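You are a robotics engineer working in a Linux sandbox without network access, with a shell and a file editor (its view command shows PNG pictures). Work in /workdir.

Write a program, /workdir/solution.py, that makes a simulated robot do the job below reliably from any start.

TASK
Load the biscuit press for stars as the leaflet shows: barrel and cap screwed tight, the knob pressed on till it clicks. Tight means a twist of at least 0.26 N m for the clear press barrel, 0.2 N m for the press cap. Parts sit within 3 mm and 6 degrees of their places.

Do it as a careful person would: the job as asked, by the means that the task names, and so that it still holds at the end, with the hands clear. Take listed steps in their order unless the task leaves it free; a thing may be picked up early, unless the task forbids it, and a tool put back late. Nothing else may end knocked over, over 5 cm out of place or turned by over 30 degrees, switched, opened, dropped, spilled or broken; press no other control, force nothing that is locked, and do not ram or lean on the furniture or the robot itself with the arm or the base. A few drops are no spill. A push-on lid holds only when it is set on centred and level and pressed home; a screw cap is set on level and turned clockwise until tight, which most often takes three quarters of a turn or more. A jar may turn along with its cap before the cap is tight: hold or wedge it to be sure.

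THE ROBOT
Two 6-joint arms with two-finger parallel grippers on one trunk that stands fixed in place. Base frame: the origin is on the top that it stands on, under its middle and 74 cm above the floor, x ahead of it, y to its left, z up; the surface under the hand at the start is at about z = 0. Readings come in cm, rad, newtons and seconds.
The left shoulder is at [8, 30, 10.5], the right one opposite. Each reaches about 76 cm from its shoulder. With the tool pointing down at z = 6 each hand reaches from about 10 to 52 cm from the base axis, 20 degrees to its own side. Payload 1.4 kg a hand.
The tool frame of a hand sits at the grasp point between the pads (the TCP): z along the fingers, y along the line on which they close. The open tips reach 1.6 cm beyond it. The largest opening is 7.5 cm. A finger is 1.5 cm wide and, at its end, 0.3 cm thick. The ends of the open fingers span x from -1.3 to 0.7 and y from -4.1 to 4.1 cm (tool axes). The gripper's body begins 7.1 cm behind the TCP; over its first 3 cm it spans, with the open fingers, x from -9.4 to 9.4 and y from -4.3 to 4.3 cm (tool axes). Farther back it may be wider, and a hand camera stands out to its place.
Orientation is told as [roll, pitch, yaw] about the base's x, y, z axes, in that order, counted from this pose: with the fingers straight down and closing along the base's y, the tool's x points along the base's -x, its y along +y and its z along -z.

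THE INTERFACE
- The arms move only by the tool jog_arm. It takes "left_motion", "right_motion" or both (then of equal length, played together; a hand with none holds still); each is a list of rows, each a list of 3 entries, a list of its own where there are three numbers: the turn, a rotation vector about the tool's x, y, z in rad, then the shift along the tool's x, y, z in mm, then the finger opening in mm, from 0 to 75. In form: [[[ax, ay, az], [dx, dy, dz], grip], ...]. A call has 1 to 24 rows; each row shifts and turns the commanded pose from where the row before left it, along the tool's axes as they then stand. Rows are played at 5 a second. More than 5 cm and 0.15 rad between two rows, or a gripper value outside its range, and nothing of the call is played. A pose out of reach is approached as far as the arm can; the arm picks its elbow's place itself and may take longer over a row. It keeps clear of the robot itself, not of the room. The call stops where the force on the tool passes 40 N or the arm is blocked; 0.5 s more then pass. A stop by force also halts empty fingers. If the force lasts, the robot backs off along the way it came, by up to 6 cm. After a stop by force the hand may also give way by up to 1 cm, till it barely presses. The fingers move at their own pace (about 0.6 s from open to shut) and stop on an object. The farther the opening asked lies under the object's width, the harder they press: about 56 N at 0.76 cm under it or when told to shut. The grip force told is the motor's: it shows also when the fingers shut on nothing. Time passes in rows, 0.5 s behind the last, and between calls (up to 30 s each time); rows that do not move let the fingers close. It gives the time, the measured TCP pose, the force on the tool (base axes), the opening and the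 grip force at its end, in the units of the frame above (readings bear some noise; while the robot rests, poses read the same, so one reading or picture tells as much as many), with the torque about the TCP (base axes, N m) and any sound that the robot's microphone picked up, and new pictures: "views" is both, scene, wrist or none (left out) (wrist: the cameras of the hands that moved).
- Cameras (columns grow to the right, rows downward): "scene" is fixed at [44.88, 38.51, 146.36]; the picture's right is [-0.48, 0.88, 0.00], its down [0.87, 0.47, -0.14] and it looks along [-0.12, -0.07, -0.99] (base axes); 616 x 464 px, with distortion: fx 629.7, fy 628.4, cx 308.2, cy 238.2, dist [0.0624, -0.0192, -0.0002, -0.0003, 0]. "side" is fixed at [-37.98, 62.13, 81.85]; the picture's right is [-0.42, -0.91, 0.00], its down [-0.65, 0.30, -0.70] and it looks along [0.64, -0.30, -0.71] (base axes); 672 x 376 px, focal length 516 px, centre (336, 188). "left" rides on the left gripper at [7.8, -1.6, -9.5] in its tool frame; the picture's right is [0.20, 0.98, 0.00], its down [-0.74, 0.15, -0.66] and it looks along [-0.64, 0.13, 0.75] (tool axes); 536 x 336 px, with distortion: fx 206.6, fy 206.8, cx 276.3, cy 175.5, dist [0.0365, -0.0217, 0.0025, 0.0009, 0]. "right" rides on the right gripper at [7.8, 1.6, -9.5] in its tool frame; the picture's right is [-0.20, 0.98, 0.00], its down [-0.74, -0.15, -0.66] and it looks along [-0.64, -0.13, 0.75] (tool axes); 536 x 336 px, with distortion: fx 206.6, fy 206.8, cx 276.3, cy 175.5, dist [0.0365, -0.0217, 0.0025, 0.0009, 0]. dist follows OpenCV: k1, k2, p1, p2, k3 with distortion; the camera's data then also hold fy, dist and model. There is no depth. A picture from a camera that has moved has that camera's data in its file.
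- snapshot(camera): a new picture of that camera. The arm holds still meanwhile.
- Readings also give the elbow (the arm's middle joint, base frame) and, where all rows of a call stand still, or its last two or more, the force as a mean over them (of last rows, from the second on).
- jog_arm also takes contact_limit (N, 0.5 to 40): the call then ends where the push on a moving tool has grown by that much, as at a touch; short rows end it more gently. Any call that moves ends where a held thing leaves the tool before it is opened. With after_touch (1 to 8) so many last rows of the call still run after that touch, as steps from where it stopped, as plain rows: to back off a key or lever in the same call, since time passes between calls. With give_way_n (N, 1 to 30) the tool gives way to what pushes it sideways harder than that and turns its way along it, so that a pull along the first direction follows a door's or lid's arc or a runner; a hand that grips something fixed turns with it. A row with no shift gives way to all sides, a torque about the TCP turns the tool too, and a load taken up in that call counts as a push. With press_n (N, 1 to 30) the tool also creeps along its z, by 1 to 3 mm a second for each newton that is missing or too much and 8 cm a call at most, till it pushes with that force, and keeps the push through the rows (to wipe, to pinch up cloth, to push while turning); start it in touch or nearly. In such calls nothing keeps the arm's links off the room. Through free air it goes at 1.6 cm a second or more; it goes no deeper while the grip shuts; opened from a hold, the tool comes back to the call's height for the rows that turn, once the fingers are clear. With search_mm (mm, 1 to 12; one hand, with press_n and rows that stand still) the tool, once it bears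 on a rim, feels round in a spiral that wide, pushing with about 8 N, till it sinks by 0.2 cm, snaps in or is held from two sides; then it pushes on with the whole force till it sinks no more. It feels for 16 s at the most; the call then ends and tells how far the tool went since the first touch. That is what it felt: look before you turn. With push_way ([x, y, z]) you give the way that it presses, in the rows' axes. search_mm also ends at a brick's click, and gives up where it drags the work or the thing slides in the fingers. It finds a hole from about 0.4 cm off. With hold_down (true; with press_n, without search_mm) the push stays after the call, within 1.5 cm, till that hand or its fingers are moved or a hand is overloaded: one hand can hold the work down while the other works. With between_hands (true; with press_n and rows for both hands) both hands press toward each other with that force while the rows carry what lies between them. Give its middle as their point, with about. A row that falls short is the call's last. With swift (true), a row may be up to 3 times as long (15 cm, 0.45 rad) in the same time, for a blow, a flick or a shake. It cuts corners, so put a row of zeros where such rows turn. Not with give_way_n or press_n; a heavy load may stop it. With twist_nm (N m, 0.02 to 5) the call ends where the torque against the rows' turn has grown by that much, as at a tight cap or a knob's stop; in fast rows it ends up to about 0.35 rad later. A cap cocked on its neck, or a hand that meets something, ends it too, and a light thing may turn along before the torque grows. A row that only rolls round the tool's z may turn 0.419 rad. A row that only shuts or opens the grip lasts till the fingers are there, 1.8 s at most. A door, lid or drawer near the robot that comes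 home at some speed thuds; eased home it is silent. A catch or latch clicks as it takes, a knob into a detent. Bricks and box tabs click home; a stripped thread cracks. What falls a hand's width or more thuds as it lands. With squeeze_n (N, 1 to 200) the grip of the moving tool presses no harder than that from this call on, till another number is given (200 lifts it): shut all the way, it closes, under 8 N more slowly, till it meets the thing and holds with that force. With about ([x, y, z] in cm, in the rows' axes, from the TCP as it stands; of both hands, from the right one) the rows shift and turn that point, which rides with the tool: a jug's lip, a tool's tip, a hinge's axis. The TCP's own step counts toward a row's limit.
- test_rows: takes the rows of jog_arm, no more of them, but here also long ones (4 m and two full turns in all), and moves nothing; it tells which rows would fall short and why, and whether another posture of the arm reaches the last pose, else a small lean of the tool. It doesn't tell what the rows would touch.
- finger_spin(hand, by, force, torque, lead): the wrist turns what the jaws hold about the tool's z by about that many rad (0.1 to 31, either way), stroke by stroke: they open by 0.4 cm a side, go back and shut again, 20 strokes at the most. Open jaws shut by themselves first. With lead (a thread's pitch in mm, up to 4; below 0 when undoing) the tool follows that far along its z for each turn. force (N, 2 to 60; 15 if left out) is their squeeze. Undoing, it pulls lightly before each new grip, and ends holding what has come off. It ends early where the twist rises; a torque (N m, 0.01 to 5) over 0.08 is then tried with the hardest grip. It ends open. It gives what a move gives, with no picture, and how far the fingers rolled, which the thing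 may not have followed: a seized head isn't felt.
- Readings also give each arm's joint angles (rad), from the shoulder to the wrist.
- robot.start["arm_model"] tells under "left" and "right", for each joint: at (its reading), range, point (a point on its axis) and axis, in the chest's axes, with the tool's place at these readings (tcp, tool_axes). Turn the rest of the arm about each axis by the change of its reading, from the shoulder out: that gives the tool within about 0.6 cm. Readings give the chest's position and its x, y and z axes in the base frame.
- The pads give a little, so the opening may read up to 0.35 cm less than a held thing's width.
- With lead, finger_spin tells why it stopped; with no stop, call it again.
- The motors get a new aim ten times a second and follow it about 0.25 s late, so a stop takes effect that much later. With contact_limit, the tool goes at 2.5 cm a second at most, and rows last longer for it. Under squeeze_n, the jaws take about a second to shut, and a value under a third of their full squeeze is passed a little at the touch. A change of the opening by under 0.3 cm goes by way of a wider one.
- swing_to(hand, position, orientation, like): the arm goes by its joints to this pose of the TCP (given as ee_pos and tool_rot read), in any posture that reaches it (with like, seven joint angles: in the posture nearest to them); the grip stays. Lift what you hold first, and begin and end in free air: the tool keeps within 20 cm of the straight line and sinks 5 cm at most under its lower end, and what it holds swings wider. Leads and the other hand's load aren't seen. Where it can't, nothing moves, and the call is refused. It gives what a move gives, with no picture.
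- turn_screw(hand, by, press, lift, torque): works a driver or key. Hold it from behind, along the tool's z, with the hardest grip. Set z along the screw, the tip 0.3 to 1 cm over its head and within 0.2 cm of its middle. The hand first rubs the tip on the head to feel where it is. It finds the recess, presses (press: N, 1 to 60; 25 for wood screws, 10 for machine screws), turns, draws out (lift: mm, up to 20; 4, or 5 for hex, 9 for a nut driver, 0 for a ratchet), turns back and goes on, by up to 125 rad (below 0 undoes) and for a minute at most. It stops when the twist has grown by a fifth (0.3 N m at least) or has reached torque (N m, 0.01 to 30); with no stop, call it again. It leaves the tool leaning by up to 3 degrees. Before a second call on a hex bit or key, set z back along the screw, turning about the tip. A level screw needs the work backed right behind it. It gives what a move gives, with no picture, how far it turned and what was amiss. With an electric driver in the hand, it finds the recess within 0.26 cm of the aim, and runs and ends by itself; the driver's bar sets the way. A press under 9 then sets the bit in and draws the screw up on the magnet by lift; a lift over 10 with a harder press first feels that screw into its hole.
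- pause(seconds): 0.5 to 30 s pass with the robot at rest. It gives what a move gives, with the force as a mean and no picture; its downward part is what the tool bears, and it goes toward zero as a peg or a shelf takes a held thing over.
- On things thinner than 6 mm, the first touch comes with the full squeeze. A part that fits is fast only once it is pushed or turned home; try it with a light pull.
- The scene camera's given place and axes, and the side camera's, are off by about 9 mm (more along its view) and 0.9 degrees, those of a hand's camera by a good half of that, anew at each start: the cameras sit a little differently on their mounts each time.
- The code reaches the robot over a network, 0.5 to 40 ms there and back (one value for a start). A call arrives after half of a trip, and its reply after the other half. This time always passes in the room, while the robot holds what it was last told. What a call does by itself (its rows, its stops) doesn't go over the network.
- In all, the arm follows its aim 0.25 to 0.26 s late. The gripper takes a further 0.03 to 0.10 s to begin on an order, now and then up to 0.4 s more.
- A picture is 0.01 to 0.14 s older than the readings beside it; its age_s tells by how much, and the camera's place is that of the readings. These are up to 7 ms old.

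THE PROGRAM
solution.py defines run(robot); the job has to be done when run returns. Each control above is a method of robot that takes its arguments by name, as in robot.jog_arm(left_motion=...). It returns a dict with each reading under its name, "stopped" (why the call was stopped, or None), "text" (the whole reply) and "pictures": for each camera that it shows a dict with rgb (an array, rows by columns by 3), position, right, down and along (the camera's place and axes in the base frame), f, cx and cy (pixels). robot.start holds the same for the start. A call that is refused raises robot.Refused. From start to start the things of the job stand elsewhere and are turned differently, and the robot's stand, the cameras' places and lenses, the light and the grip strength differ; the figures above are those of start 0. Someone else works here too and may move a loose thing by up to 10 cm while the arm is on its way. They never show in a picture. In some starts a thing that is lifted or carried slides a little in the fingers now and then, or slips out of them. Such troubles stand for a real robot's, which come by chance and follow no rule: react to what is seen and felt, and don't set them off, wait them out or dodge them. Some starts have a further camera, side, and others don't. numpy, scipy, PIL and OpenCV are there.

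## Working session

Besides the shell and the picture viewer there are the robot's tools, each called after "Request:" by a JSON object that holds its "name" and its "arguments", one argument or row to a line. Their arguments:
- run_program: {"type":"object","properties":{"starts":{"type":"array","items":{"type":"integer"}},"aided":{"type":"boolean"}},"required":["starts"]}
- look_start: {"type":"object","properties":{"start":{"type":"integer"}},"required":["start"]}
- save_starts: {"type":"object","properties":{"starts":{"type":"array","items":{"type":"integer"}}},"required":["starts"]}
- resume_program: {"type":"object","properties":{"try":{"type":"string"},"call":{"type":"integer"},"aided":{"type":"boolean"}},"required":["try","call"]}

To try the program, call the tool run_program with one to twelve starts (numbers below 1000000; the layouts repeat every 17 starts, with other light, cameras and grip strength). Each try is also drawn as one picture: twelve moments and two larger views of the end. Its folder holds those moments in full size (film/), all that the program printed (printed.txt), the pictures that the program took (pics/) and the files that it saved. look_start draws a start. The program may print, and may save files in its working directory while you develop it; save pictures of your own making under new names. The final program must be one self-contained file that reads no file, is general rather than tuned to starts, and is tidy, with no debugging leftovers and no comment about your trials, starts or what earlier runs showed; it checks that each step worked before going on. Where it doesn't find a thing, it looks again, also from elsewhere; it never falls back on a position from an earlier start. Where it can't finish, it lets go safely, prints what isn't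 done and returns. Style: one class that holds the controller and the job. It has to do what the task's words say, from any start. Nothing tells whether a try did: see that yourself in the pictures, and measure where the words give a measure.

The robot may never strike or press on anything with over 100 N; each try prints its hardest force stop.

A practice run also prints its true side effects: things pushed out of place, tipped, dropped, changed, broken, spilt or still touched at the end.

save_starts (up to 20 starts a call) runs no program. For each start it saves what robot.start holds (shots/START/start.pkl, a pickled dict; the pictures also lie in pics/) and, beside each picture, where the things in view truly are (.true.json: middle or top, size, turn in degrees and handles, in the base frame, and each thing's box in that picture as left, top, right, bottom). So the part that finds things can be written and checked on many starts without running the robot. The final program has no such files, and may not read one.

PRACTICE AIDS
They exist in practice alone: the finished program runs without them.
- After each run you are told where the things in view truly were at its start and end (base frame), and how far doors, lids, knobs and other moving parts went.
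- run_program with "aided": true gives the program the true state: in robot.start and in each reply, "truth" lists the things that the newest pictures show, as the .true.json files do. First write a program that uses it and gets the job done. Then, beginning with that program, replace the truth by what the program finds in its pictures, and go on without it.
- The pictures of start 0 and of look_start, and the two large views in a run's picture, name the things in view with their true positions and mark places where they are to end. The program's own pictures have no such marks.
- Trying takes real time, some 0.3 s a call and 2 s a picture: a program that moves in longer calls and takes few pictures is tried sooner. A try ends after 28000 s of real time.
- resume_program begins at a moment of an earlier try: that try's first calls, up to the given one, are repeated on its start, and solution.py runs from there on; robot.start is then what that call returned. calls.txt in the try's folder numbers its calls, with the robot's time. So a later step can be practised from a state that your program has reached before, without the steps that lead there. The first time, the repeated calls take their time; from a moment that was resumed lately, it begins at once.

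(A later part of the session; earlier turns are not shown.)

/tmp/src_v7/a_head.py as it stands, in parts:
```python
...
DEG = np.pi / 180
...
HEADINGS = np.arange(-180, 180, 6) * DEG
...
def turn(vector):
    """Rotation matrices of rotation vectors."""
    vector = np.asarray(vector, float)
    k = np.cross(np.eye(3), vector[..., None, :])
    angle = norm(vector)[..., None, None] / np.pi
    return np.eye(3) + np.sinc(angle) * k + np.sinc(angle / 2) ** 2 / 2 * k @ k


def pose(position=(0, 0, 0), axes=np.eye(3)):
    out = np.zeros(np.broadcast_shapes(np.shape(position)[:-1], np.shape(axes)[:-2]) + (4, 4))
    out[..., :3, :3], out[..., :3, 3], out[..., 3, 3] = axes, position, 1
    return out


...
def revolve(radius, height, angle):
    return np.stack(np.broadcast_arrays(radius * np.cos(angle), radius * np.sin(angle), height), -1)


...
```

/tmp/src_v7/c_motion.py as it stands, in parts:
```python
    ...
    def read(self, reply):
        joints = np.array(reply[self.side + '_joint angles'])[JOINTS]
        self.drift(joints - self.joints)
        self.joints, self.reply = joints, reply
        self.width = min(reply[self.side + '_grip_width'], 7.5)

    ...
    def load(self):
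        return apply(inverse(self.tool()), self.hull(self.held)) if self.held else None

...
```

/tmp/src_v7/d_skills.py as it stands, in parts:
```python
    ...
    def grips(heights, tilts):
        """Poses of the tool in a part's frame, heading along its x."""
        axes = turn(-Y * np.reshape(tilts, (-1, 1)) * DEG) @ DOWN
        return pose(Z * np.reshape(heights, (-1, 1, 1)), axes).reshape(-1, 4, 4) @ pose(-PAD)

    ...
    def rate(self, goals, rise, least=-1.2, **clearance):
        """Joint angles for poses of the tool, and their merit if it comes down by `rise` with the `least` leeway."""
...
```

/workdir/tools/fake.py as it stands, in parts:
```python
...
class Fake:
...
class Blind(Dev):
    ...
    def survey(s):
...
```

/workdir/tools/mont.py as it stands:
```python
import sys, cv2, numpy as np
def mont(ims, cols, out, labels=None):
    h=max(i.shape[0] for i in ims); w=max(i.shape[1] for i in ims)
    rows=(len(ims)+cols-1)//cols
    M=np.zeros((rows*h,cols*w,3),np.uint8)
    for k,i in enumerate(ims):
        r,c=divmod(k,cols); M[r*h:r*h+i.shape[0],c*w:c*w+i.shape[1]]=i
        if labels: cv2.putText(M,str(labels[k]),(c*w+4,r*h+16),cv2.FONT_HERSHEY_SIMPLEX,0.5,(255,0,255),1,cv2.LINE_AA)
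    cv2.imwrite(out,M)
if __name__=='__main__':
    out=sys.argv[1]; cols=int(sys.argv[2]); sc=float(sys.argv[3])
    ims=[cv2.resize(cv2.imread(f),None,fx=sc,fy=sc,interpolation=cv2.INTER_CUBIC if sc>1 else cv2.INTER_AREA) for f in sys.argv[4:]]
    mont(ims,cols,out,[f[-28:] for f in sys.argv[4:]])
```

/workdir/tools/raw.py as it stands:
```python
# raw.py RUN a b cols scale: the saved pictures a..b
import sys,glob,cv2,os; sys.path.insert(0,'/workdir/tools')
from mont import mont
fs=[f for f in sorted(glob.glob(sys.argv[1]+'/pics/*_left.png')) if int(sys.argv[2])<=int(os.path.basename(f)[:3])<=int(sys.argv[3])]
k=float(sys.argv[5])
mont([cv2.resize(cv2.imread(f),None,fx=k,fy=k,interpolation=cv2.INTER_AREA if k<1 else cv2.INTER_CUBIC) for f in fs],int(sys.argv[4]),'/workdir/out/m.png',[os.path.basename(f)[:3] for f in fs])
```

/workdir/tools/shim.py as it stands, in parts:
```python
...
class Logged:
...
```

View /workdir/out/m.png

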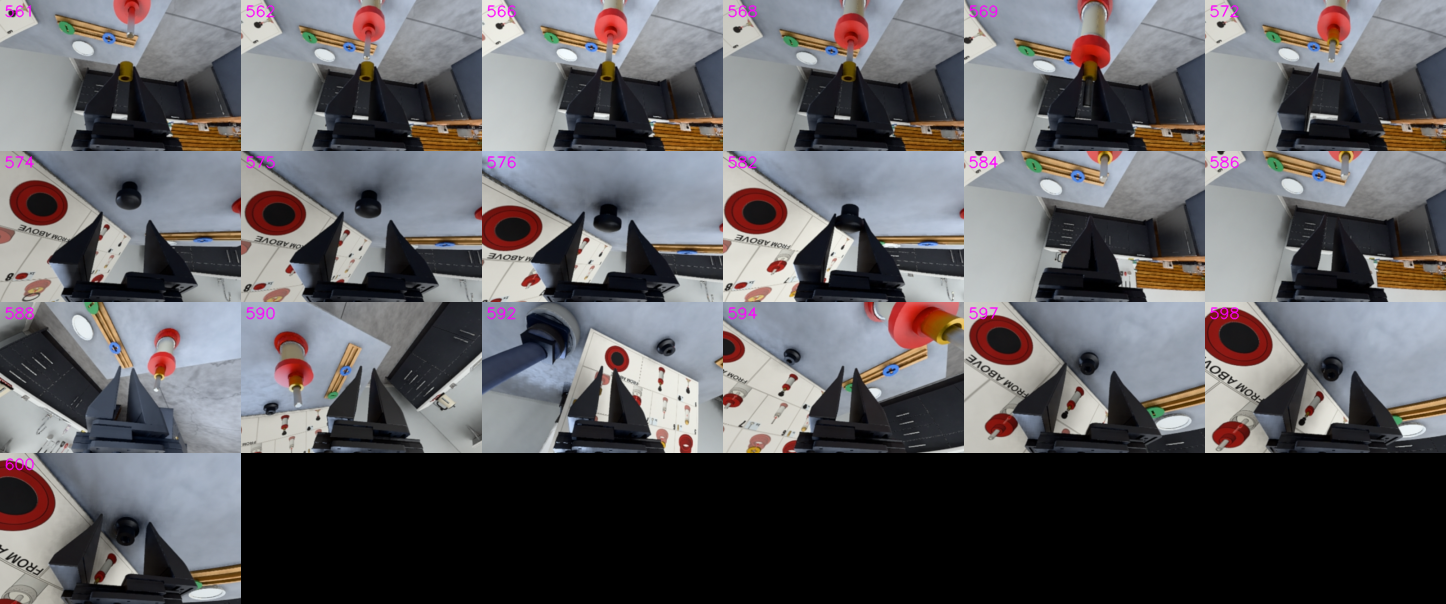

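```bash
cd /workdir && cat src/c_motion.py; sed -n 262,270p src/d_skills.py
```

```text
    # ------------------------------------------------------------------ moving

    def read(self, reply):
        joints = np.array(reply[self.side + '_joint angles'])[JOINTS]
        self.drift(joints - self.joints)
        self.joints, self.reply = joints, reply
        self.width = min(reply[self.side + '_grip_width'], 7.5)

    def strain(self, joints):
        """How far the joints' aim has to lie beyond them for the pads to push straight down."""
        pivots, axes = self.skeleton(joints)
        return np.cross(axes, apply(self.tool(joints), PAD[None]) - pivots) @ -Z * self.push / STIFFNESS

    def rows(self, path, pace):
        """The rows that lead through some joint angles with the joints' friction allowed for, and their last aim."""
        path = np.vstack([self.joints, np.reshape(path, (-1, 6))])
        lag, aims = np.clip(self.aim - self.bias - self.joints, -FRICTION, FRICTION), [self.aim]
        for before, joints in zip(path, path[1:]):
            lag = np.clip(lag + 8 * (joints - before), -FRICTION, FRICTION)
            aim = joints + lag + self.bias + self.strain(joints)
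            aims.append(np.clip(aim, self.limits[:, 0] + 0.004, self.limits[:, 1] - 0.004))
        dense = np.linspace(aims[:-1], aims[1:], 20, endpoint=False, axis=1).reshape(-1, 6)
        dense = np.vstack([dense, aims[-1]])
        poses = self.reading(dense)
        steps = change(poses[:-1], poses[1:])
        progress = np.r_[0, np.cumsum(np.maximum(norm(steps[:, :3]) / pace, norm(steps[:, 3:]) / 0.135) + 1e-9)]
        marks = np.linspace(0, progress[-1], int(progress[-1]) + 2)
        poses = self.reading(np.stack([np.interp(marks, progress, column) for column in dense.T], 1))
        steps = change(np.eye(4), inverse(poses[:-1]) @ poses[1:])
        return [[step[3:].tolist(), (step[:3] * 10).tolist(), 10 * self.opening] for step in steps], aims[-1]

    def play(self, path=(), pace=3.5, look=False, **options):
        """Move through some joint angles, or only the fingers. Returns why the arm did not get there, if it didn't."""
        still = [[[0, 0, 0], [0, 0, 0], 10 * self.opening]]
        rows, aim = self.rows(path, pace) if len(path) else (still, self.aim)
        rows, sag = rows + still * look, self.aim - self.joints
        for first in range(0, len(rows), 24):
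            views = {'views': 'wrist'} if look and first + 24 >= len(rows) else {}
            self.read(self.robot.jog_arm(**{self.side + '_motion': rows[first:first + 24]}, **views, **options))
            heard = str(self.reply.get('heard'))
            self.clicked |= self.busy is self.parts['knob'] and ('snap' in heard or 'click' in heard)
            trouble = self.reply['stopped'] or ('out of reach' if 'out of reach' in self.reply['text'] else None)
            if trouble:
                break
        self.aim = aim
        if trouble:
            self.aim, self.bias = self.joints + sag * (not self.reply['stopped']), np.zeros(6)
        if self.held and self.width < self.held.width - 0.5:
            part, self.held = self.held, None
            self.assume(part, pose(self.middle(part) * [1, 1, 0]), 0.1 * STANDING)
            part.lost = True
            raise RuntimeError(f'the {part.name} slipped out of the fingers')
        if look:
            self.look(None if trouble else self.reply)
        return trouble

    def look(self, reply=None):
        """Take in a picture of the hand camera."""
        reply = reply or self.robot.snapshot(camera=self.side)
        view = self.develop(reply['pictures'][self.side])
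        if self.held:
            self.doubt(self.held, [0.02, 0.005, 0.02, 0.1 * DEG, 0.3 * DEG, 0.1 * DEG])
        bearing = max(norm(np.array(self.reply[self.side + '_ft_force'])) - 4, 0)     # a push bends the arm
        self.covariance[PLAY, PLAY] += np.eye(6) * (0.1 * DEG * bearing) ** 2
        self.track(view, [part.name for part in self.known()] + ['fingers'] * self.surveying)
        self.view = view

    def fingers(self, opening, **options):
        self.opening = float(np.clip(opening, 0, 7.5))
        return self.play(**options)

    def reach(self, goal, about=None):
        """Joint angles for poses of the tool, tilted outward about a point as far as the joints' ends demand."""
        about = goal[..., :3, 3] if about is None else about
        across = unit(np.cross(goal[..., :3, 3] - self.base, Z))
        tilts = np.r_[0:8:1, 8:20:2, 20:50:4].reshape(-1, *[1] * across.ndim) * DEG
        joints, room = self.solve(pose(about, turn(across * tilts)) @ pose(-about) @ goal)
        first = (room > 0.015).argmax(0)
        return np.take_along_axis(joints, first[None, ..., None], 0)[0], room.max(0) > 0.015

    def glide(self, goal, pace=1.0, **options):
        """Move the tool straight to a pose."""
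        start = self.tool()
        way = change(start, goal)
        steps = way * np.linspace(0, 1, 2 + int(max(norm(way[:3]) / 0.8, norm(way[3:]) / 0.1)))[1:, None]
        path, possible = self.reach(pose(start[:3, 3] + steps[:, :3], turn(steps[:, 3:]) @ start[:3, :3]))
        if not possible.all():
            raise RuntimeError('a place is out of reach')
        return self.play(path, pace, **options)

    def trim(self, point, place):
        """The turns of the base, the shoulder and the wrist's pitch that take a point of the tool to a place."""
        at, (pivots, axes), turns = apply(self.tool(), point[None])[0], self.skeleton(self.joints), np.zeros(6)
        turns[[0, 1, 3]] = np.linalg.solve(np.cross(axes, at - pivots)[[0, 1, 3]].T, place - at)
        return turns

    def shift(self, turns, **options):
        """Turn the joints a little, making up for what a load keeps them short of their aim."""
        excess = self.aim - self.bias - self.joints
        self.bias = self.bias + excess - np.clip(excess, -FRICTION, FRICTION)
        return self.play([self.joints + turns], **options)

    def settle(self, point, place, fine=0.0017, height=True):
        """Creep till a point of the tool is at a place, or would get there by the shoulder alone.

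        Every joint that moves adds its own stick and slip, so only those move that have to."""
        for count in range(7):
            turns = self.trim(point, place)
            turns *= np.abs(turns) > [fine, 3 * fine if height else np.inf, 0, fine, 0, 0]
            if not turns.any() or norm(apply(self.tool(), point[None])[0] - place) < 45 * fine:
                break
            self.shift(0.85 * turns)
        return count == 0

    # ------------------------------------------------------------------ keeping clear

    def spheres(self, joints, opening, load=None):
        """Spheres that cover the fingers, the hand, a load (points in the tool's frame) and the arm."""
        finger = FINGER_SPHERES + [0, opening / 2, 0, 0]
        load = np.zeros((0, 3)) if load is None else load
        hand = np.vstack([finger, finger * [1, -1, 1, 1], np.c_[load, np.full(len(load), 0.05)], HAND_SPHERES])
        points, axes = self.skeleton(joints)
        points[..., 2, 2] -= np.interp(joints[..., 2], *ELBOW_DROP)
        arm = [points[..., j, :] + share * (points[..., j + 1, :] - points[..., j, :])
               for j, shares in ((1, (0.4, 0.6, 0.8)), (2, (0, 0.2, 0.4, 0.6, 0.8)), (3, (0, 1))) for share in shares]
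        arm = np.stack(arm + [points[..., 4, :] + 3.5 * axes[..., 4, :]], -2)
        centres = np.concatenate([apply(self.tool(joints), hand[:, :3]), arm], -2)
        return centres, np.r_[hand[:, 3], [3.8] * arm.shape[-2]]

    @staticmethod
    def to_drum(points, radius, low, high):
        """Distance from points to an upright cylinder on the z axis."""
        out = np.maximum(np.hypot(points[..., 0], points[..., 1]) - radius, 0)
        return np.hypot(out, np.maximum(np.maximum(low - points[..., 2], points[..., 2] - high), 0))

    def to_part(self, part, points, placed=None):
        points = apply(inverse(self.where(part) if placed is None else placed), points)
        return np.min([self.to_drum(points, *drum) for drum in part.drums], 0)

    def to_room(self, points):
        """Distance from points to the trunk, the space behind it, the leaflet and the disc rest."""
        def to_box(frame, low, high):
            local = apply(inverse(frame), points)
            return norm(np.maximum(np.maximum(low - local, local - high), 0))

        gaps = [self.to_drum(points, 6, 0, 9), self.to_drum(points, 3, 0, 150),
                to_box(np.eye(4), np.array([-99, -99, 0]), np.array([-14.5, 12, 11.5])),
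                to_box(np.eye(4), np.array([-99, -99, 0]), np.array([-19, 13, 18]))]
        if self.leaflet is not None:
            gaps.append(to_box(self.leaflet, np.array([-22, -30, -1]), np.array([22, 0.6, 33])))
        if self.rest is not None:
            gaps += [to_box(self.rest, np.array([-14.5, -3, 0]), np.array([14.5, 3, 0.7])),
                     to_box(self.rest, np.array([-14.5, -1.2, 0]), np.array([14.5, 1.2, REST]))]
        return np.min(gaps, 0)

    def to_arm(self, joints, points):
        """How far points are outside the space that the robot keeps free round the upper arm and its base."""
        shoulder, elbow = np.moveaxis(self.skeleton(joints)[0][..., None, 1:3, :], -2, 0)
        upper, points = unit(elbow - shoulder), points - shoulder
        along = np.clip((points * upper).sum(-1), 0, 26)[..., None]
        plate = norm(np.maximum(np.abs(points + shoulder - self.base) - [0.4, 7.6, 4.1], 0))
        return np.minimum(norm(points - along * upper) - 5.2, plate - 4.4)

    def leeway(self, joints):
        """About how far the hand is from where the robot would refuse to go."""
        return (self.to_arm(joints, apply(self.reading(joints), OPEN_HAND[:, :3])) - OPEN_HAND[:, 3]).min(-1)

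    def clearance(self, joints, opening=None, load=None, skip=(), straddled=None):
        """The least gap between the arm with its load and everything else, at each set of joint angles."""
        centres, radii = self.spheres(joints, self.opening if opening is None else opening, load)
        fingers, loaded = 2 * len(FINGER_SPHERES), 2 * len(FINGER_SPHERES) + (0 if load is None else len(load))
        floor = np.where(np.arange(len(radii)) < loaded, -3 if straddled else 0, 0.8)
        gaps = np.minimum(self.to_room(centres), centres[..., 2] - floor)
        gaps[..., :loaded] = np.minimum(gaps[..., :loaded], self.to_arm(joints, centres[..., :loaded, :]) + 1.5)
        for part in self.known():
            if self.root(part) is not self.held and part.name not in skip:
                first = fingers if straddled and self.root(part) is self.root(straddled) else 0
                gaps[..., first:] = np.minimum(gaps[..., first:], self.to_part(part, centres[..., first:, :]))
        return np.minimum((gaps - radii).min(-1), 4)

    def hull(self, part):
        """Points that cover a part and all that is mounted on it."""
        return np.vstack([apply(self.where(member), revolve(radius, z, np.arange(8) * np.pi / 4))
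                          for member in self.members(part) for radius, low, high in member.drums
                          for z in np.linspace(low, high, 1 + int((high - low + 1.5) / 2))])

    def load(self):
        return apply(inverse(self.tool()), self.hull(self.held)) if self.held else None

    def grasped(self):
        """The held part's pose in the tool's frame."""
        return inverse(self.tool()) @ self.where(self.held)

    def column(self, joints, rise=None):
        """Joint angles that raise the tool straight from a pose as far as it can go, and their heights."""
        start = self.tool(joints)
        rise = rise or max(1.5, 32.5 - start[2, 3])
        rises = np.linspace(0, rise, 2 + int(rise / 1.5))
        path, possible = self.reach(pose(rises[:, None] * Z) @ start)
        path[0], possible[0] = joints, True
        count = np.cumprod(possible).sum()
        return path[:count], start[2, 3] + rises[:count]

    def rise(self, height, look=True):
        self.play(self.column(self.joints, max(height, 0.5))[0][1:], 1.5, look)

    def route(self, goal, straddled=None):
        """A clear path to some joint angles, if there is one: up, across and down, no higher than need be."""
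        load = self.load()
        (up, up_heights), (down, down_heights) = self.column(self.joints), self.column(goal)
        gaps = [self.clearance(path, load=load, straddled=straddled) for path in (up, down)]
        gaps = [np.minimum.accumulate(np.where(gap > min(gap[0] - 0.15, 1.2), 4, gap)) for gap in gaps]
        best, widest = None, 0.3
        for height in np.arange(3, 34, 3):
            i, j = (max(np.searchsorted(heights, height) - 1, 0) for heights in (up_heights, down_heights))
            for shares, posture in DETOURS[:1 if height < 31 else None]:
                ends = up[i] + np.outer([0, *shares, 1], down[j] - up[i])
                ends[1:-1, 1:5] = posture
                count = 4 + int(np.abs(np.diff(ends, axis=0)).max() / 0.05)
                across = np.linspace(ends[:-1], ends[1:], count, axis=1).reshape(-1, 6)
                gap = min(0.7 * self.clearance(across, load=load).min(), self.leeway(across).min() + 0.3,
                          gaps[0][i], gaps[1][j])
                if gap > widest:
                    best, widest = np.vstack([up[1:i + 1], across[1:], down[:j][::-1]]), gap
                if gap > 1.8:
                    return best
        return best

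    def travel(self, goal, look=True, straddled=None):
        """Go to some joint angles by a clear path."""
        self.bias = np.zeros(6)
        if self.held is not self.parts['foot']:     # only the press is heavy enough to keep the arm off its aim
            self.aim = self.joints + np.clip(self.aim - self.joints, -FRICTION, FRICTION)
        path = self.route(goal, straddled)
        if path is None:
            raise RuntimeError('no clear way for the arm')
        trouble = self.play(path, 3 if self.held else 4.5, look)
        if trouble and np.abs(self.joints - goal).max() > 0.08:
            raise RuntimeError(f'the arm was held up ({trouble})')


    def release(self, local, spread, parent=None):
        part, self.held = self.held, None
        self.assume(part, local, spread, parent, apply(local, Z[None] * part.height / 2)[0])
        self.fingers(self.loose())

    def set_down(self, slack=0.3):
        """Put the held part on a free place: upright, or else lying so that the next grip can stand it up."""
        part = self.held
```

```bash
cd /workdir && cat tools/shim.py exp8.py exp10.py; cat tools/fake.py | head -80; ls tools
```

```text
# ===================================================================== development shim
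import pickle, time, traceback
NAMES={'press foot':'foot','star disc':'star disc','sealing ring':'ring','clear press barrel':'barrel','roll of chilled dough':'dough','plunger':'plunger','press cap':'cap','brass stop sleeve':'sleeve','palm knob':'knob','ribbon disc':'ribbon disc','clover disc':'clover disc'}
np.set_printoptions(precision=2,suppress=True,linewidth=200)
class Logged:
    def __init__(s,robot):
        s.r=robot; s.start=robot.start; s.Refused=robot.Refused; s.log=[]; s.truth={}; s.fresh=set(); s.keep('start',{},robot.start); s.n=0
    def keep(s,name,kw,o):
        d=dict(o); d['call']=name; d['kw']=kw; s.log.append(d)
        if o.get('pictures'):
            s.fresh=set()
            for t in o.get('truth') or []: s.truth[NAMES.get(t['name'],t['name'])]=t; s.fresh.add(NAMES.get(t['name'],t['name']))
    def __getattr__(s,name):
        def f(**kw):
            o=getattr(s.r,name)(**kw); s.keep(name,kw,o); s.n+=1; return o
        return f
class Dev(BiscuitPress):
    def __init__(s,robot,side='left'):
        s.seeded=set(); s.watch=['foot']
        if len(robot.start.get('pictures') or {})<3 or 'arm_model' not in robot.start: robot.start=pickle.load(open('/workdir/shots/1/start.pkl','rb'))
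        super().__init__(robot,side)
    def say(s,*a):
        with open('dev.txt','a') as f: print(*[x.replace('np.float64','') if isinstance(x,str) else x for x in a],file=f)
    def tested(s,text):
        if 'every row is in reach' not in text: s.say('   test_rows:',text[:300])
    def look(s,reply=None):
        if SEED and s.side=='left': s.seed()
        super().look(reply); v=s.view
        s.robot.log[-1]['snap']=dict(state=s.state.copy(),parts={p.name:(p.rest,p.parent) for p in s.known()},side=s.side,joints=v.joints,width=v.width,shown=v.shown,matched=[n for n,e in v.shown.items() if e>SEEN])
    def seed(s):
        for n,t in s.robot.truth.items():
            if n in s.seeded: continue
            s.seeded.add(n); c=np.array(t['centre'])
            if n in s.parts and t['tilt']==0: s.assume(s.parts[n],pose([*c[:2],t['foot_top_z'][0]]),0.4*STANDING)
            if n=='disc rest': s.rest=pose([*c[:2],0],turn(Z*t['yaw']*DEG))
            if n=='leaflet': s.leaflet=pose([*c[:2],0],turn(Z*(t['yaw']+180)*DEG))@pose([0,9.65,0],turn(X*35.5*DEG))
    def note(s,tag,*names):
        o=s.reply; r1=lambda v,n=1:'['+' '.join(f'{x:.{n}f}' for x in v)+']'
        if tag.startswith('find'): return s.say(f'[{s.robot.n}] {tag}',s.robot.truth.get(tag[5:].split(' 0.')[0],{}).get('centre'))
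        line=f"[{s.robot.n}] {tag} F={r1(o[s.side+'_ft_force'],0)} w={s.width}"
        ex=[l for l in o['text'].split('\n') if not l.startswith(('left','right','chest','time_s','pictures','truth','stops so far'))]
        if ex: line+=' '+str(ex)
        if s.robot.log[-1].get('pictures') and s.view:
            for n in dict.fromkeys([*names,*([s.held.name] if s.held else []),*getattr(s,'watch',())]):
                p=s.parts[n]
                if n in s.robot.fresh and p.rest is not None:
                    t=s.robot.truth[n]; W=s.where(p); c=apply(W,Z[None]*p.height/2)[0]; sh=s.view.shown.get(n)
                    line+=f" | {n[:4]} {r1(t['centre'])} t{t['tilt']} d{r1(c-t['centre'],2)} t{np.arccos(min(1,W[2,2]))/DEG:.1f}"+(f" ev{sh:.2f}" if sh is not None else '')
        s.say(line+(' R' if s.side=='right' else ''))
    def checkpoint(s,tag):
        f=lambda x:{k:v for k,v in x.__dict__.items() if k not in('robot','view','other')}
        pickle.dump((f(s),f(s.other),s.robot.truth),open(f'ck_{tag.replace(" ","_")}.pkl','wb')); s.say(f'== {tag} after call {s.robot.n} t={s.reply["time_s"]}')
    def restore(s,path):
        d,o,tr=pickle.load(open(path,'rb')); s.__dict__.update(d); s.other.__dict__.update(o); s.robot.truth={**tr,**s.robot.truth}
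def run(robot):
    r=Logged(robot); d=Dev(r)
    try: experiment(d)
    except Exception: d.say(traceback.format_exc()); print(traceback.format_exc()[-300:])
    finally: pickle.dump(r.log,open('log.pkl','wb'))
SEED=False
def experiment(d):
    d.work()
SEED=False
class Rough(Dev):
    def tighten(s):
        t=super().tighten(); n=s.busy.name
        if (n=='cap' or s.parts['knob'].rest is not None and s.middle(s.parts['knob'])[0]>20) and not getattr(s,'dropped'+n,0):
            setattr(s,'dropped'+n,1); part,s.held=s.held,None; s.fingers(7.5); s.fingers(7.5)
            s.assume(part,pose(s.middle(part)*[1,1,0]),0.1*STANDING); part.lost=True
            raise RuntimeError('TEST drop of the press')
        return t
    def press_on(s,knob):
        if not getattr(s,'knocked',0):
            s.knocked=1; top=s.top(s.parts['plunger']); rng=np.random.default_rng(int(abs(top[0])*1e4)); d=revolve(1,0,rng.choice([0,30,170,200])*DEG)
            T=s.tool(); T[:3,3]=top-3*d+4*Z; s.fingers(0.5); s.glide(T); s.glide(pose(-4.5*Z)@T); s.glide(pose(-5*Z+10*d)@T,pace=1.5); s.rise(4); s.say('TEST knock',d)
        return super().press_on(knob)
def run(robot):
    r=Logged(robot); d=Rough(r)
    try: d.work()
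    except Exception: d.say(traceback.format_exc()); print(traceback.format_exc()[-300:])
    finally: pickle.dump(r.log,open('log.pkl','wb'))
# kinematic stand-in for the robot: checks planning only.  fake.py N... (N>=100: layout N%17 with shuffled parts)
import sys,os,glob,json,pickle
exec(''.join(open(f).read() for f in sorted(glob.glob('/workdir/src/[a-z]_*.py')))+open('/workdir/tools/shim.py').read())
def things(s):
    T={}
    for f in glob.glob(f'/workdir/shots/{s%17}/pics/*.true.json'):
        for t in json.load(open(f))['things']: T[NAMES.get(t['name'],t['name'])]=t
    if s>=100:
        rng=np.random.default_rng(s); placed=[]
        for n in ('foot','barrel','dough','plunger','cap','sleeve','knob'):
            while True:
                c=np.array([rng.uniform(2,44),rng.uniform(2,39)])
                if n=='dough' and rng.random()<.5: c=np.array([rng.uniform(58,68),rng.uniform(2,38)])
                if 18<norm(c-[6,30])<67.5 and norm(c)>11 and all(norm(c-p)>8 for p in placed) and not(abs(c[0]-T['disc rest']['centre'][0])<8 and c[1]>2) and c[1]>T['leaflet']['centre'][1]+9.65+7: break
            placed.append(c); T[n]=dict(T[n],centre=[*c,0],tilt=0,foot_top_z=[0,0])
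    return T
class Fake:
    class Refused(Exception): pass
    def __init__(s,n):
        s.start=pickle.load(open(f'/workdir/shots/{n%17}/start.pkl','rb')); s.n=n; s.T=things(n); s.start.setdefault('stopped',None); s.start.setdefault('text','')
        s.A={k:Record(B=BiscuitPress(s,k),w=7.5) for k in ('left','right')}; s.t=0; s.calls=0; s.pics=0; s.q3=9
        for a in s.A.values(): a.q=a.B.joints; a.T=a.B.reading(a.q); a.B.limits[2,0]=.35
    def reply(s,text='',pic=False):
        o={'stopped':None,'text':text,'time_s':s.t,'pictures':{},'heard':'snap'}
        for k,a in s.A.items(): o.update({k+'_joint angles':np.insert(a.q,2,0),k+'_grip_width':a.w,k+'_ft_force':np.zeros(3),k+'_wrist_torque':np.zeros(3),k+'_ee_pos':a.T[:3,3],k+'_grasp_force':0})
        return o
    def jog_arm(s,left_motion=None,right_motion=None,views=None,**kw):
        rows=left_motion or right_motion; a=s.A['left' if left_motion else 'right']
        assert 1<=len(rows)<=24; text=''; s.calls+=1; s.pics+=bool(views)
        for r,d,g in rows:
            assert norm(np.array(r))<=0.15 and norm(np.array(d))<=50 and 0<=g<=75,(r,d,g)
            a.T=a.T@pose(np.array(d)/10,turn(r)); q,room=a.B.solve(a.T,a.q); s.t+=.2
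            if room<-1e-3: text='out of reach'; a.q=np.clip(q,*a.B.limits.T); a.T=a.B.reading(a.q); print('  short',room,q); break
            if a.B.leeway(q)<0: text='out of reach'; a.T=a.B.reading(a.q); print('  self',a.B.leeway(q),q); break
            a.q=q; s.q3=min(s.q3,q[2])
            if g: a.w=g/10
            elif 'squeeze_n' in kw:
                f=sys._getframe()
                while f.f_code.co_name not in('shut','hold'): f=f.f_back
                a.w=f.f_locals.get('width',5.95)
        s.t+=.5; return s.reply(text,views)
    def snapshot(s,camera): s.pics+=1; return {'pictures':{}}
    def test_rows(s,left_motion):
        a=s.A['left']; T,q=a.T,a.q; s.tests=getattr(s,'tests',0)+1; assert len(left_motion)<=24
        assert sum(norm(np.array(d)) for r,d,g in left_motion)<4000 and sum(norm(np.array(r)) for r,d,g in left_motion)<4*np.pi
        for r,d,g in left_motion:
            T=T@pose(np.array(d)/10,turn(r)); q,room=a.B.solve(T)
            if room>0 and a.B.leeway(q)<0: return {'text':'short','left hand would fall short':'row %d (x)'%len(left_motion)}
        return {'text':'every row is in reach'}
class Blind(Dev):
    def look(s,reply=None): s.view=Record(shown={n:1 for n in PARTS},joints=s.joints,free=np.ones((336,536),bool))
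    def survey(s):
        s.look(); s.robot.truth=s.robot.r.T; s.seed(); t=s.robot.truth['barrel']
        if t['tilt']>0: s.assume(s.parts['barrel'],pose([*t['centre'][:2],0],turn(Z*float(os.environ.get('H',220))*DEG))@s.lying(s.parts['barrel']),STANDING)
        if os.environ.get('LIE'):
            rng=np.random.default_rng(s.robot.r.n); p=s.parts[rng.choice(['barrel','dough','plunger','sleeve','knob'])]; c=s.middle(p)*[1,1,0]; s.lie=p.name
            for k in range(200):
                s.assume(p,pose(c+k*0.03*rng.normal(size=3)*[1,1,0],turn(Z*rng.uniform(0,7)))@s.lying(p),STANDING); h=s.hull(p)
                if s.to_room(h).min()>.3 and all(s.to_part(o,h).min()>.3 for o in s.known() if o is not p): break
        s.glide(pose(Z*3.5)@s.tool()); s.play([s.reach(pose(Z*16.3)@s.viewpoint(*SURVEY[-1]))[0]]); s.picks=[]
    def hangs(s): s.rise(2.5); return True
    def locate(s,part,views=()): return views
    def pick(s,part,spin,grip):
        s.A0=s.reach(s.where(part)@spin@grip)[0]; super().pick(part,spin,grip); s.picks.append('%s%.0f'%(part.name[:2],np.arctan2(grip[0,2],-grip[2,2])/DEG)+('' if abs((h:=apply(grip,PAD[None])[0,2])-s.handle(part)[0])<.1 else '@%.1f'%h)+('' if (l:=s.leeway(s.A0))>1.3 else '(%.1f)'%l))
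    def say(s,*a):
        if VERB or 'FAILED' in a[0]: print('   ',*[str(x)[:150] for x in a])
    def checkpoint(s,tag): s.tag=tag
    def twist(s): s.tw=getattr(s,'tw',0)+0.025; return s.tw
VERB=bool(os.environ.get('V')); SEED=False
if __name__=='__main__':
    os.chdir('/tmp'); FRICTION*=0; LASH*=0; STIFFNESS=STIFFNESS*1e6
    for n in map(int,sys.argv[1:]):
        t0=time.time(); f=Fake(n); d=Blind(Logged(f)); d.work()
        print(n,f.calls,f.pics,f.tests,round(f.t),round(time.time()-t0),d.where(d.parts['foot'])[:2,3],'q3 %.2f'%f.q3,*d.picks,getattr(d,'lie',''),flush=True)
aim.py
aim2.py
aim3.py
aim4.py
ba.py
bfit.py
brep.py
cam.py
cover.py
dev.py
errm.py
fake.py
fb.py
fb2.py
fb3.py
fb4.py
find.py
fing.py
fit.py
fnd.py
fric.py
kin.py
lay.py
meet.py
mont.py
off1.py
pnp.py
q.py
r7.sh
raw.py
rel.py
seat.py
see.py
selffit.py
selffit2.py
selffit3.py
sheet.py
shim.py
skin.py
slide.py
slips.py
stiff.py
sumr.sh
tw.py
whole.py
xs.py
```

```bash
cd /workdir && ls runs/043_start308/pics | grep left.png | awk -F_ '$1>425{printf "%s ", $1}'; python3 tools/raw.py runs/043_start308 440 490 6 0.45; python3 - <<'E'
import json,glob
f=sorted(glob.glob('/workdir/shots/0/pics/*scene*.true.json'))[0]
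d=json.load(open(f))
print([t for t in (d if isinstance(d,list) else d.get('things',d)) if 'knob' in str(t)])
E
```

```text
426 427 430 432 433 434 437 440 441 444 446 447 449 451 452 454 456 458 460 463 465 466 467 469 471 472 476 479 481 486 488 493 [{'name': 'palm knob', 'centre': [20.7, 12.6, 1.7], 'size': [4.0, 4.0, 3.4], 'yaw': 85.0, 'tilt': 0, 'foot_top_z': [0.0, 3.4], 'box': [249, 179, 267, 196]}]
```

View /workdir/out/m.png

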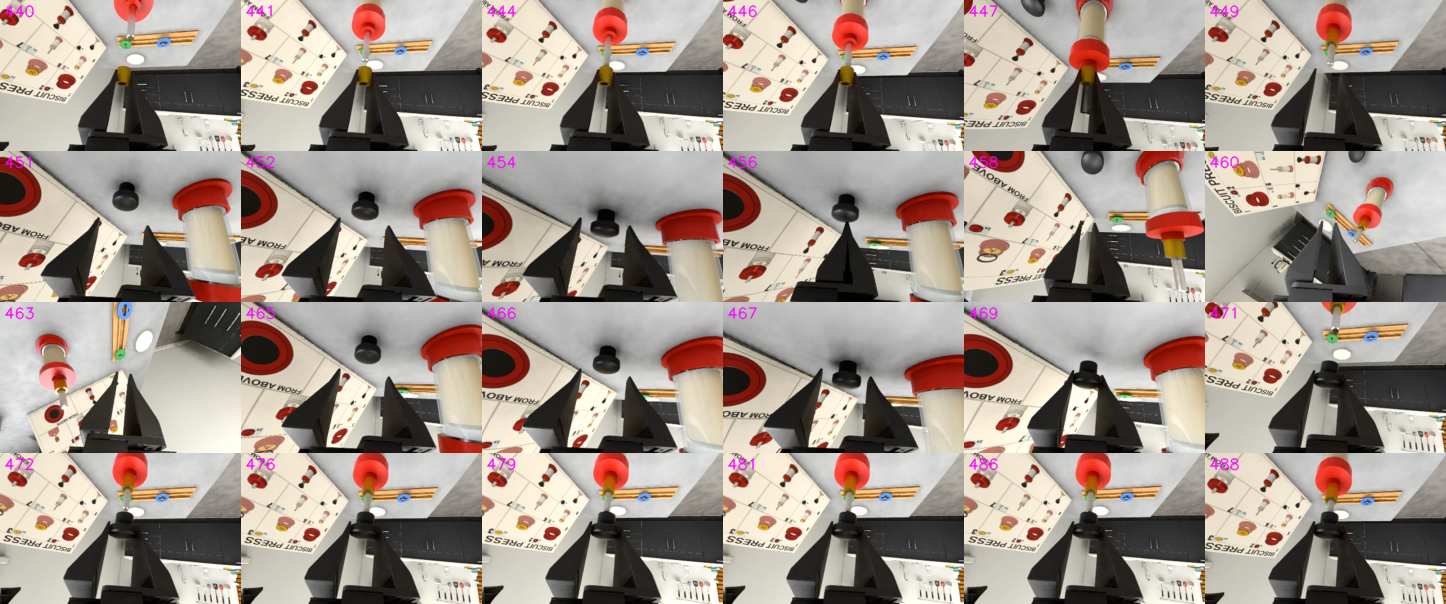

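```bash
cd /workdir && cat > /tmp/tilt.py <<'E'
import sys; sys.argv=['x']; __name__='m'
exec(open('/workdir/tools/fake.py').read())
os.chdir('/tmp')
f=Fake(0); d=Blind(Logged(f)); d.survey()
print(d.limits)
k=d.parts['knob']
for p in d.parts.values():
    if p is not k: p.rest=None
tilts=np.arange(-90,91,5)
for r,b in ((20,-20),(26,-20),(32,-20),(38,-10)):
  place=d.base+revolve(r,0,b*DEG)
  for h in (1.2,2,2.8,4,6):
    goals=pose(place,turn(HEADINGS[:,None,None]*Z))@d.grips(h,tilts)
    j,m=d.rate(goals,1.5,opening=6,straddled=k)
    ok=np.isfinite(m)
    t=tilts[ok.any(0)]
    print(r,h,t.min(),t.max(),'n at ends',ok.sum(0)[ok.any(0)][[0,1,-2,-1]], 'heads',(HEADINGS[m[:,list(tilts).index(t.min())].argmax()]/DEG).round(),(HEADINGS[m[:,list(tilts).index(t.max())].argmax()]/DEG).round())
E
python3 /tmp/tilt.py
```

```text
[[-2.58  3.02]
 [-1.54  2.06]
 [ 0.5   3.05]
 [-1.54  1.54]
 [ 0.03  3.11]
 [-2.06  2.06]]
20 1.2 -40 35 n at ends [38 38 22 21] heads -18.0 18.0
20 2 -45 40 n at ends [30 39 22 18] heads 30.0 18.0
20 2.8 -50 45 n at ends [22 28 21 16] heads 48.0 18.0
20 4 -55 50 n at ends [19 22 18 15] heads 60.0 18.0
20 6 -65 60 n at ends [ 9 18 14 13] heads 108.0 -60.0
26 1.2 -40 35 n at ends [24 31 29 26] heads 36.0 -18.0
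26 2 -45 40 n at ends [15 24 27 25] heads 48.0 -12.0
26 2.8 -50 45 n at ends [12 15 26 23] heads 54.0 -12.0
26 4 -55 50 n at ends [11 13 24 21] heads 66.0 0.0
26 6 -65 60 n at ends [ 6 10 21 18] heads 90.0 -42.0
32 1.2 -40 35 n at ends [15 28 35 31] heads 72.0 -18.0
32 2 -45 40 n at ends [14 20 33 28] heads 72.0 -18.0
32 2.8 -50 45 n at ends [13 16 29 26] heads 72.0 -18.0
32 4 -55 50 n at ends [12 14 28 25] heads 72.0 -18.0
32 6 -65 60 n at ends [ 7 11 24 22] heads 84.0 -18.0
38 1.2 -5 15 n at ends [2 2 2 2] heads -6.0 -6.0
38 2 -15 40 n at ends [ 2 10  6  6] heads 24.0 -6.0
38 2.8 -50 45 n at ends [ 2  2 18 18] heads -138.0 -12.0
38 4 -55 50 n at ends [10 16 32 30] heads -108.0 -12.0
38 6 -65 60 n at ends [ 8 13 30 28] heads -114.0 -12.0
```

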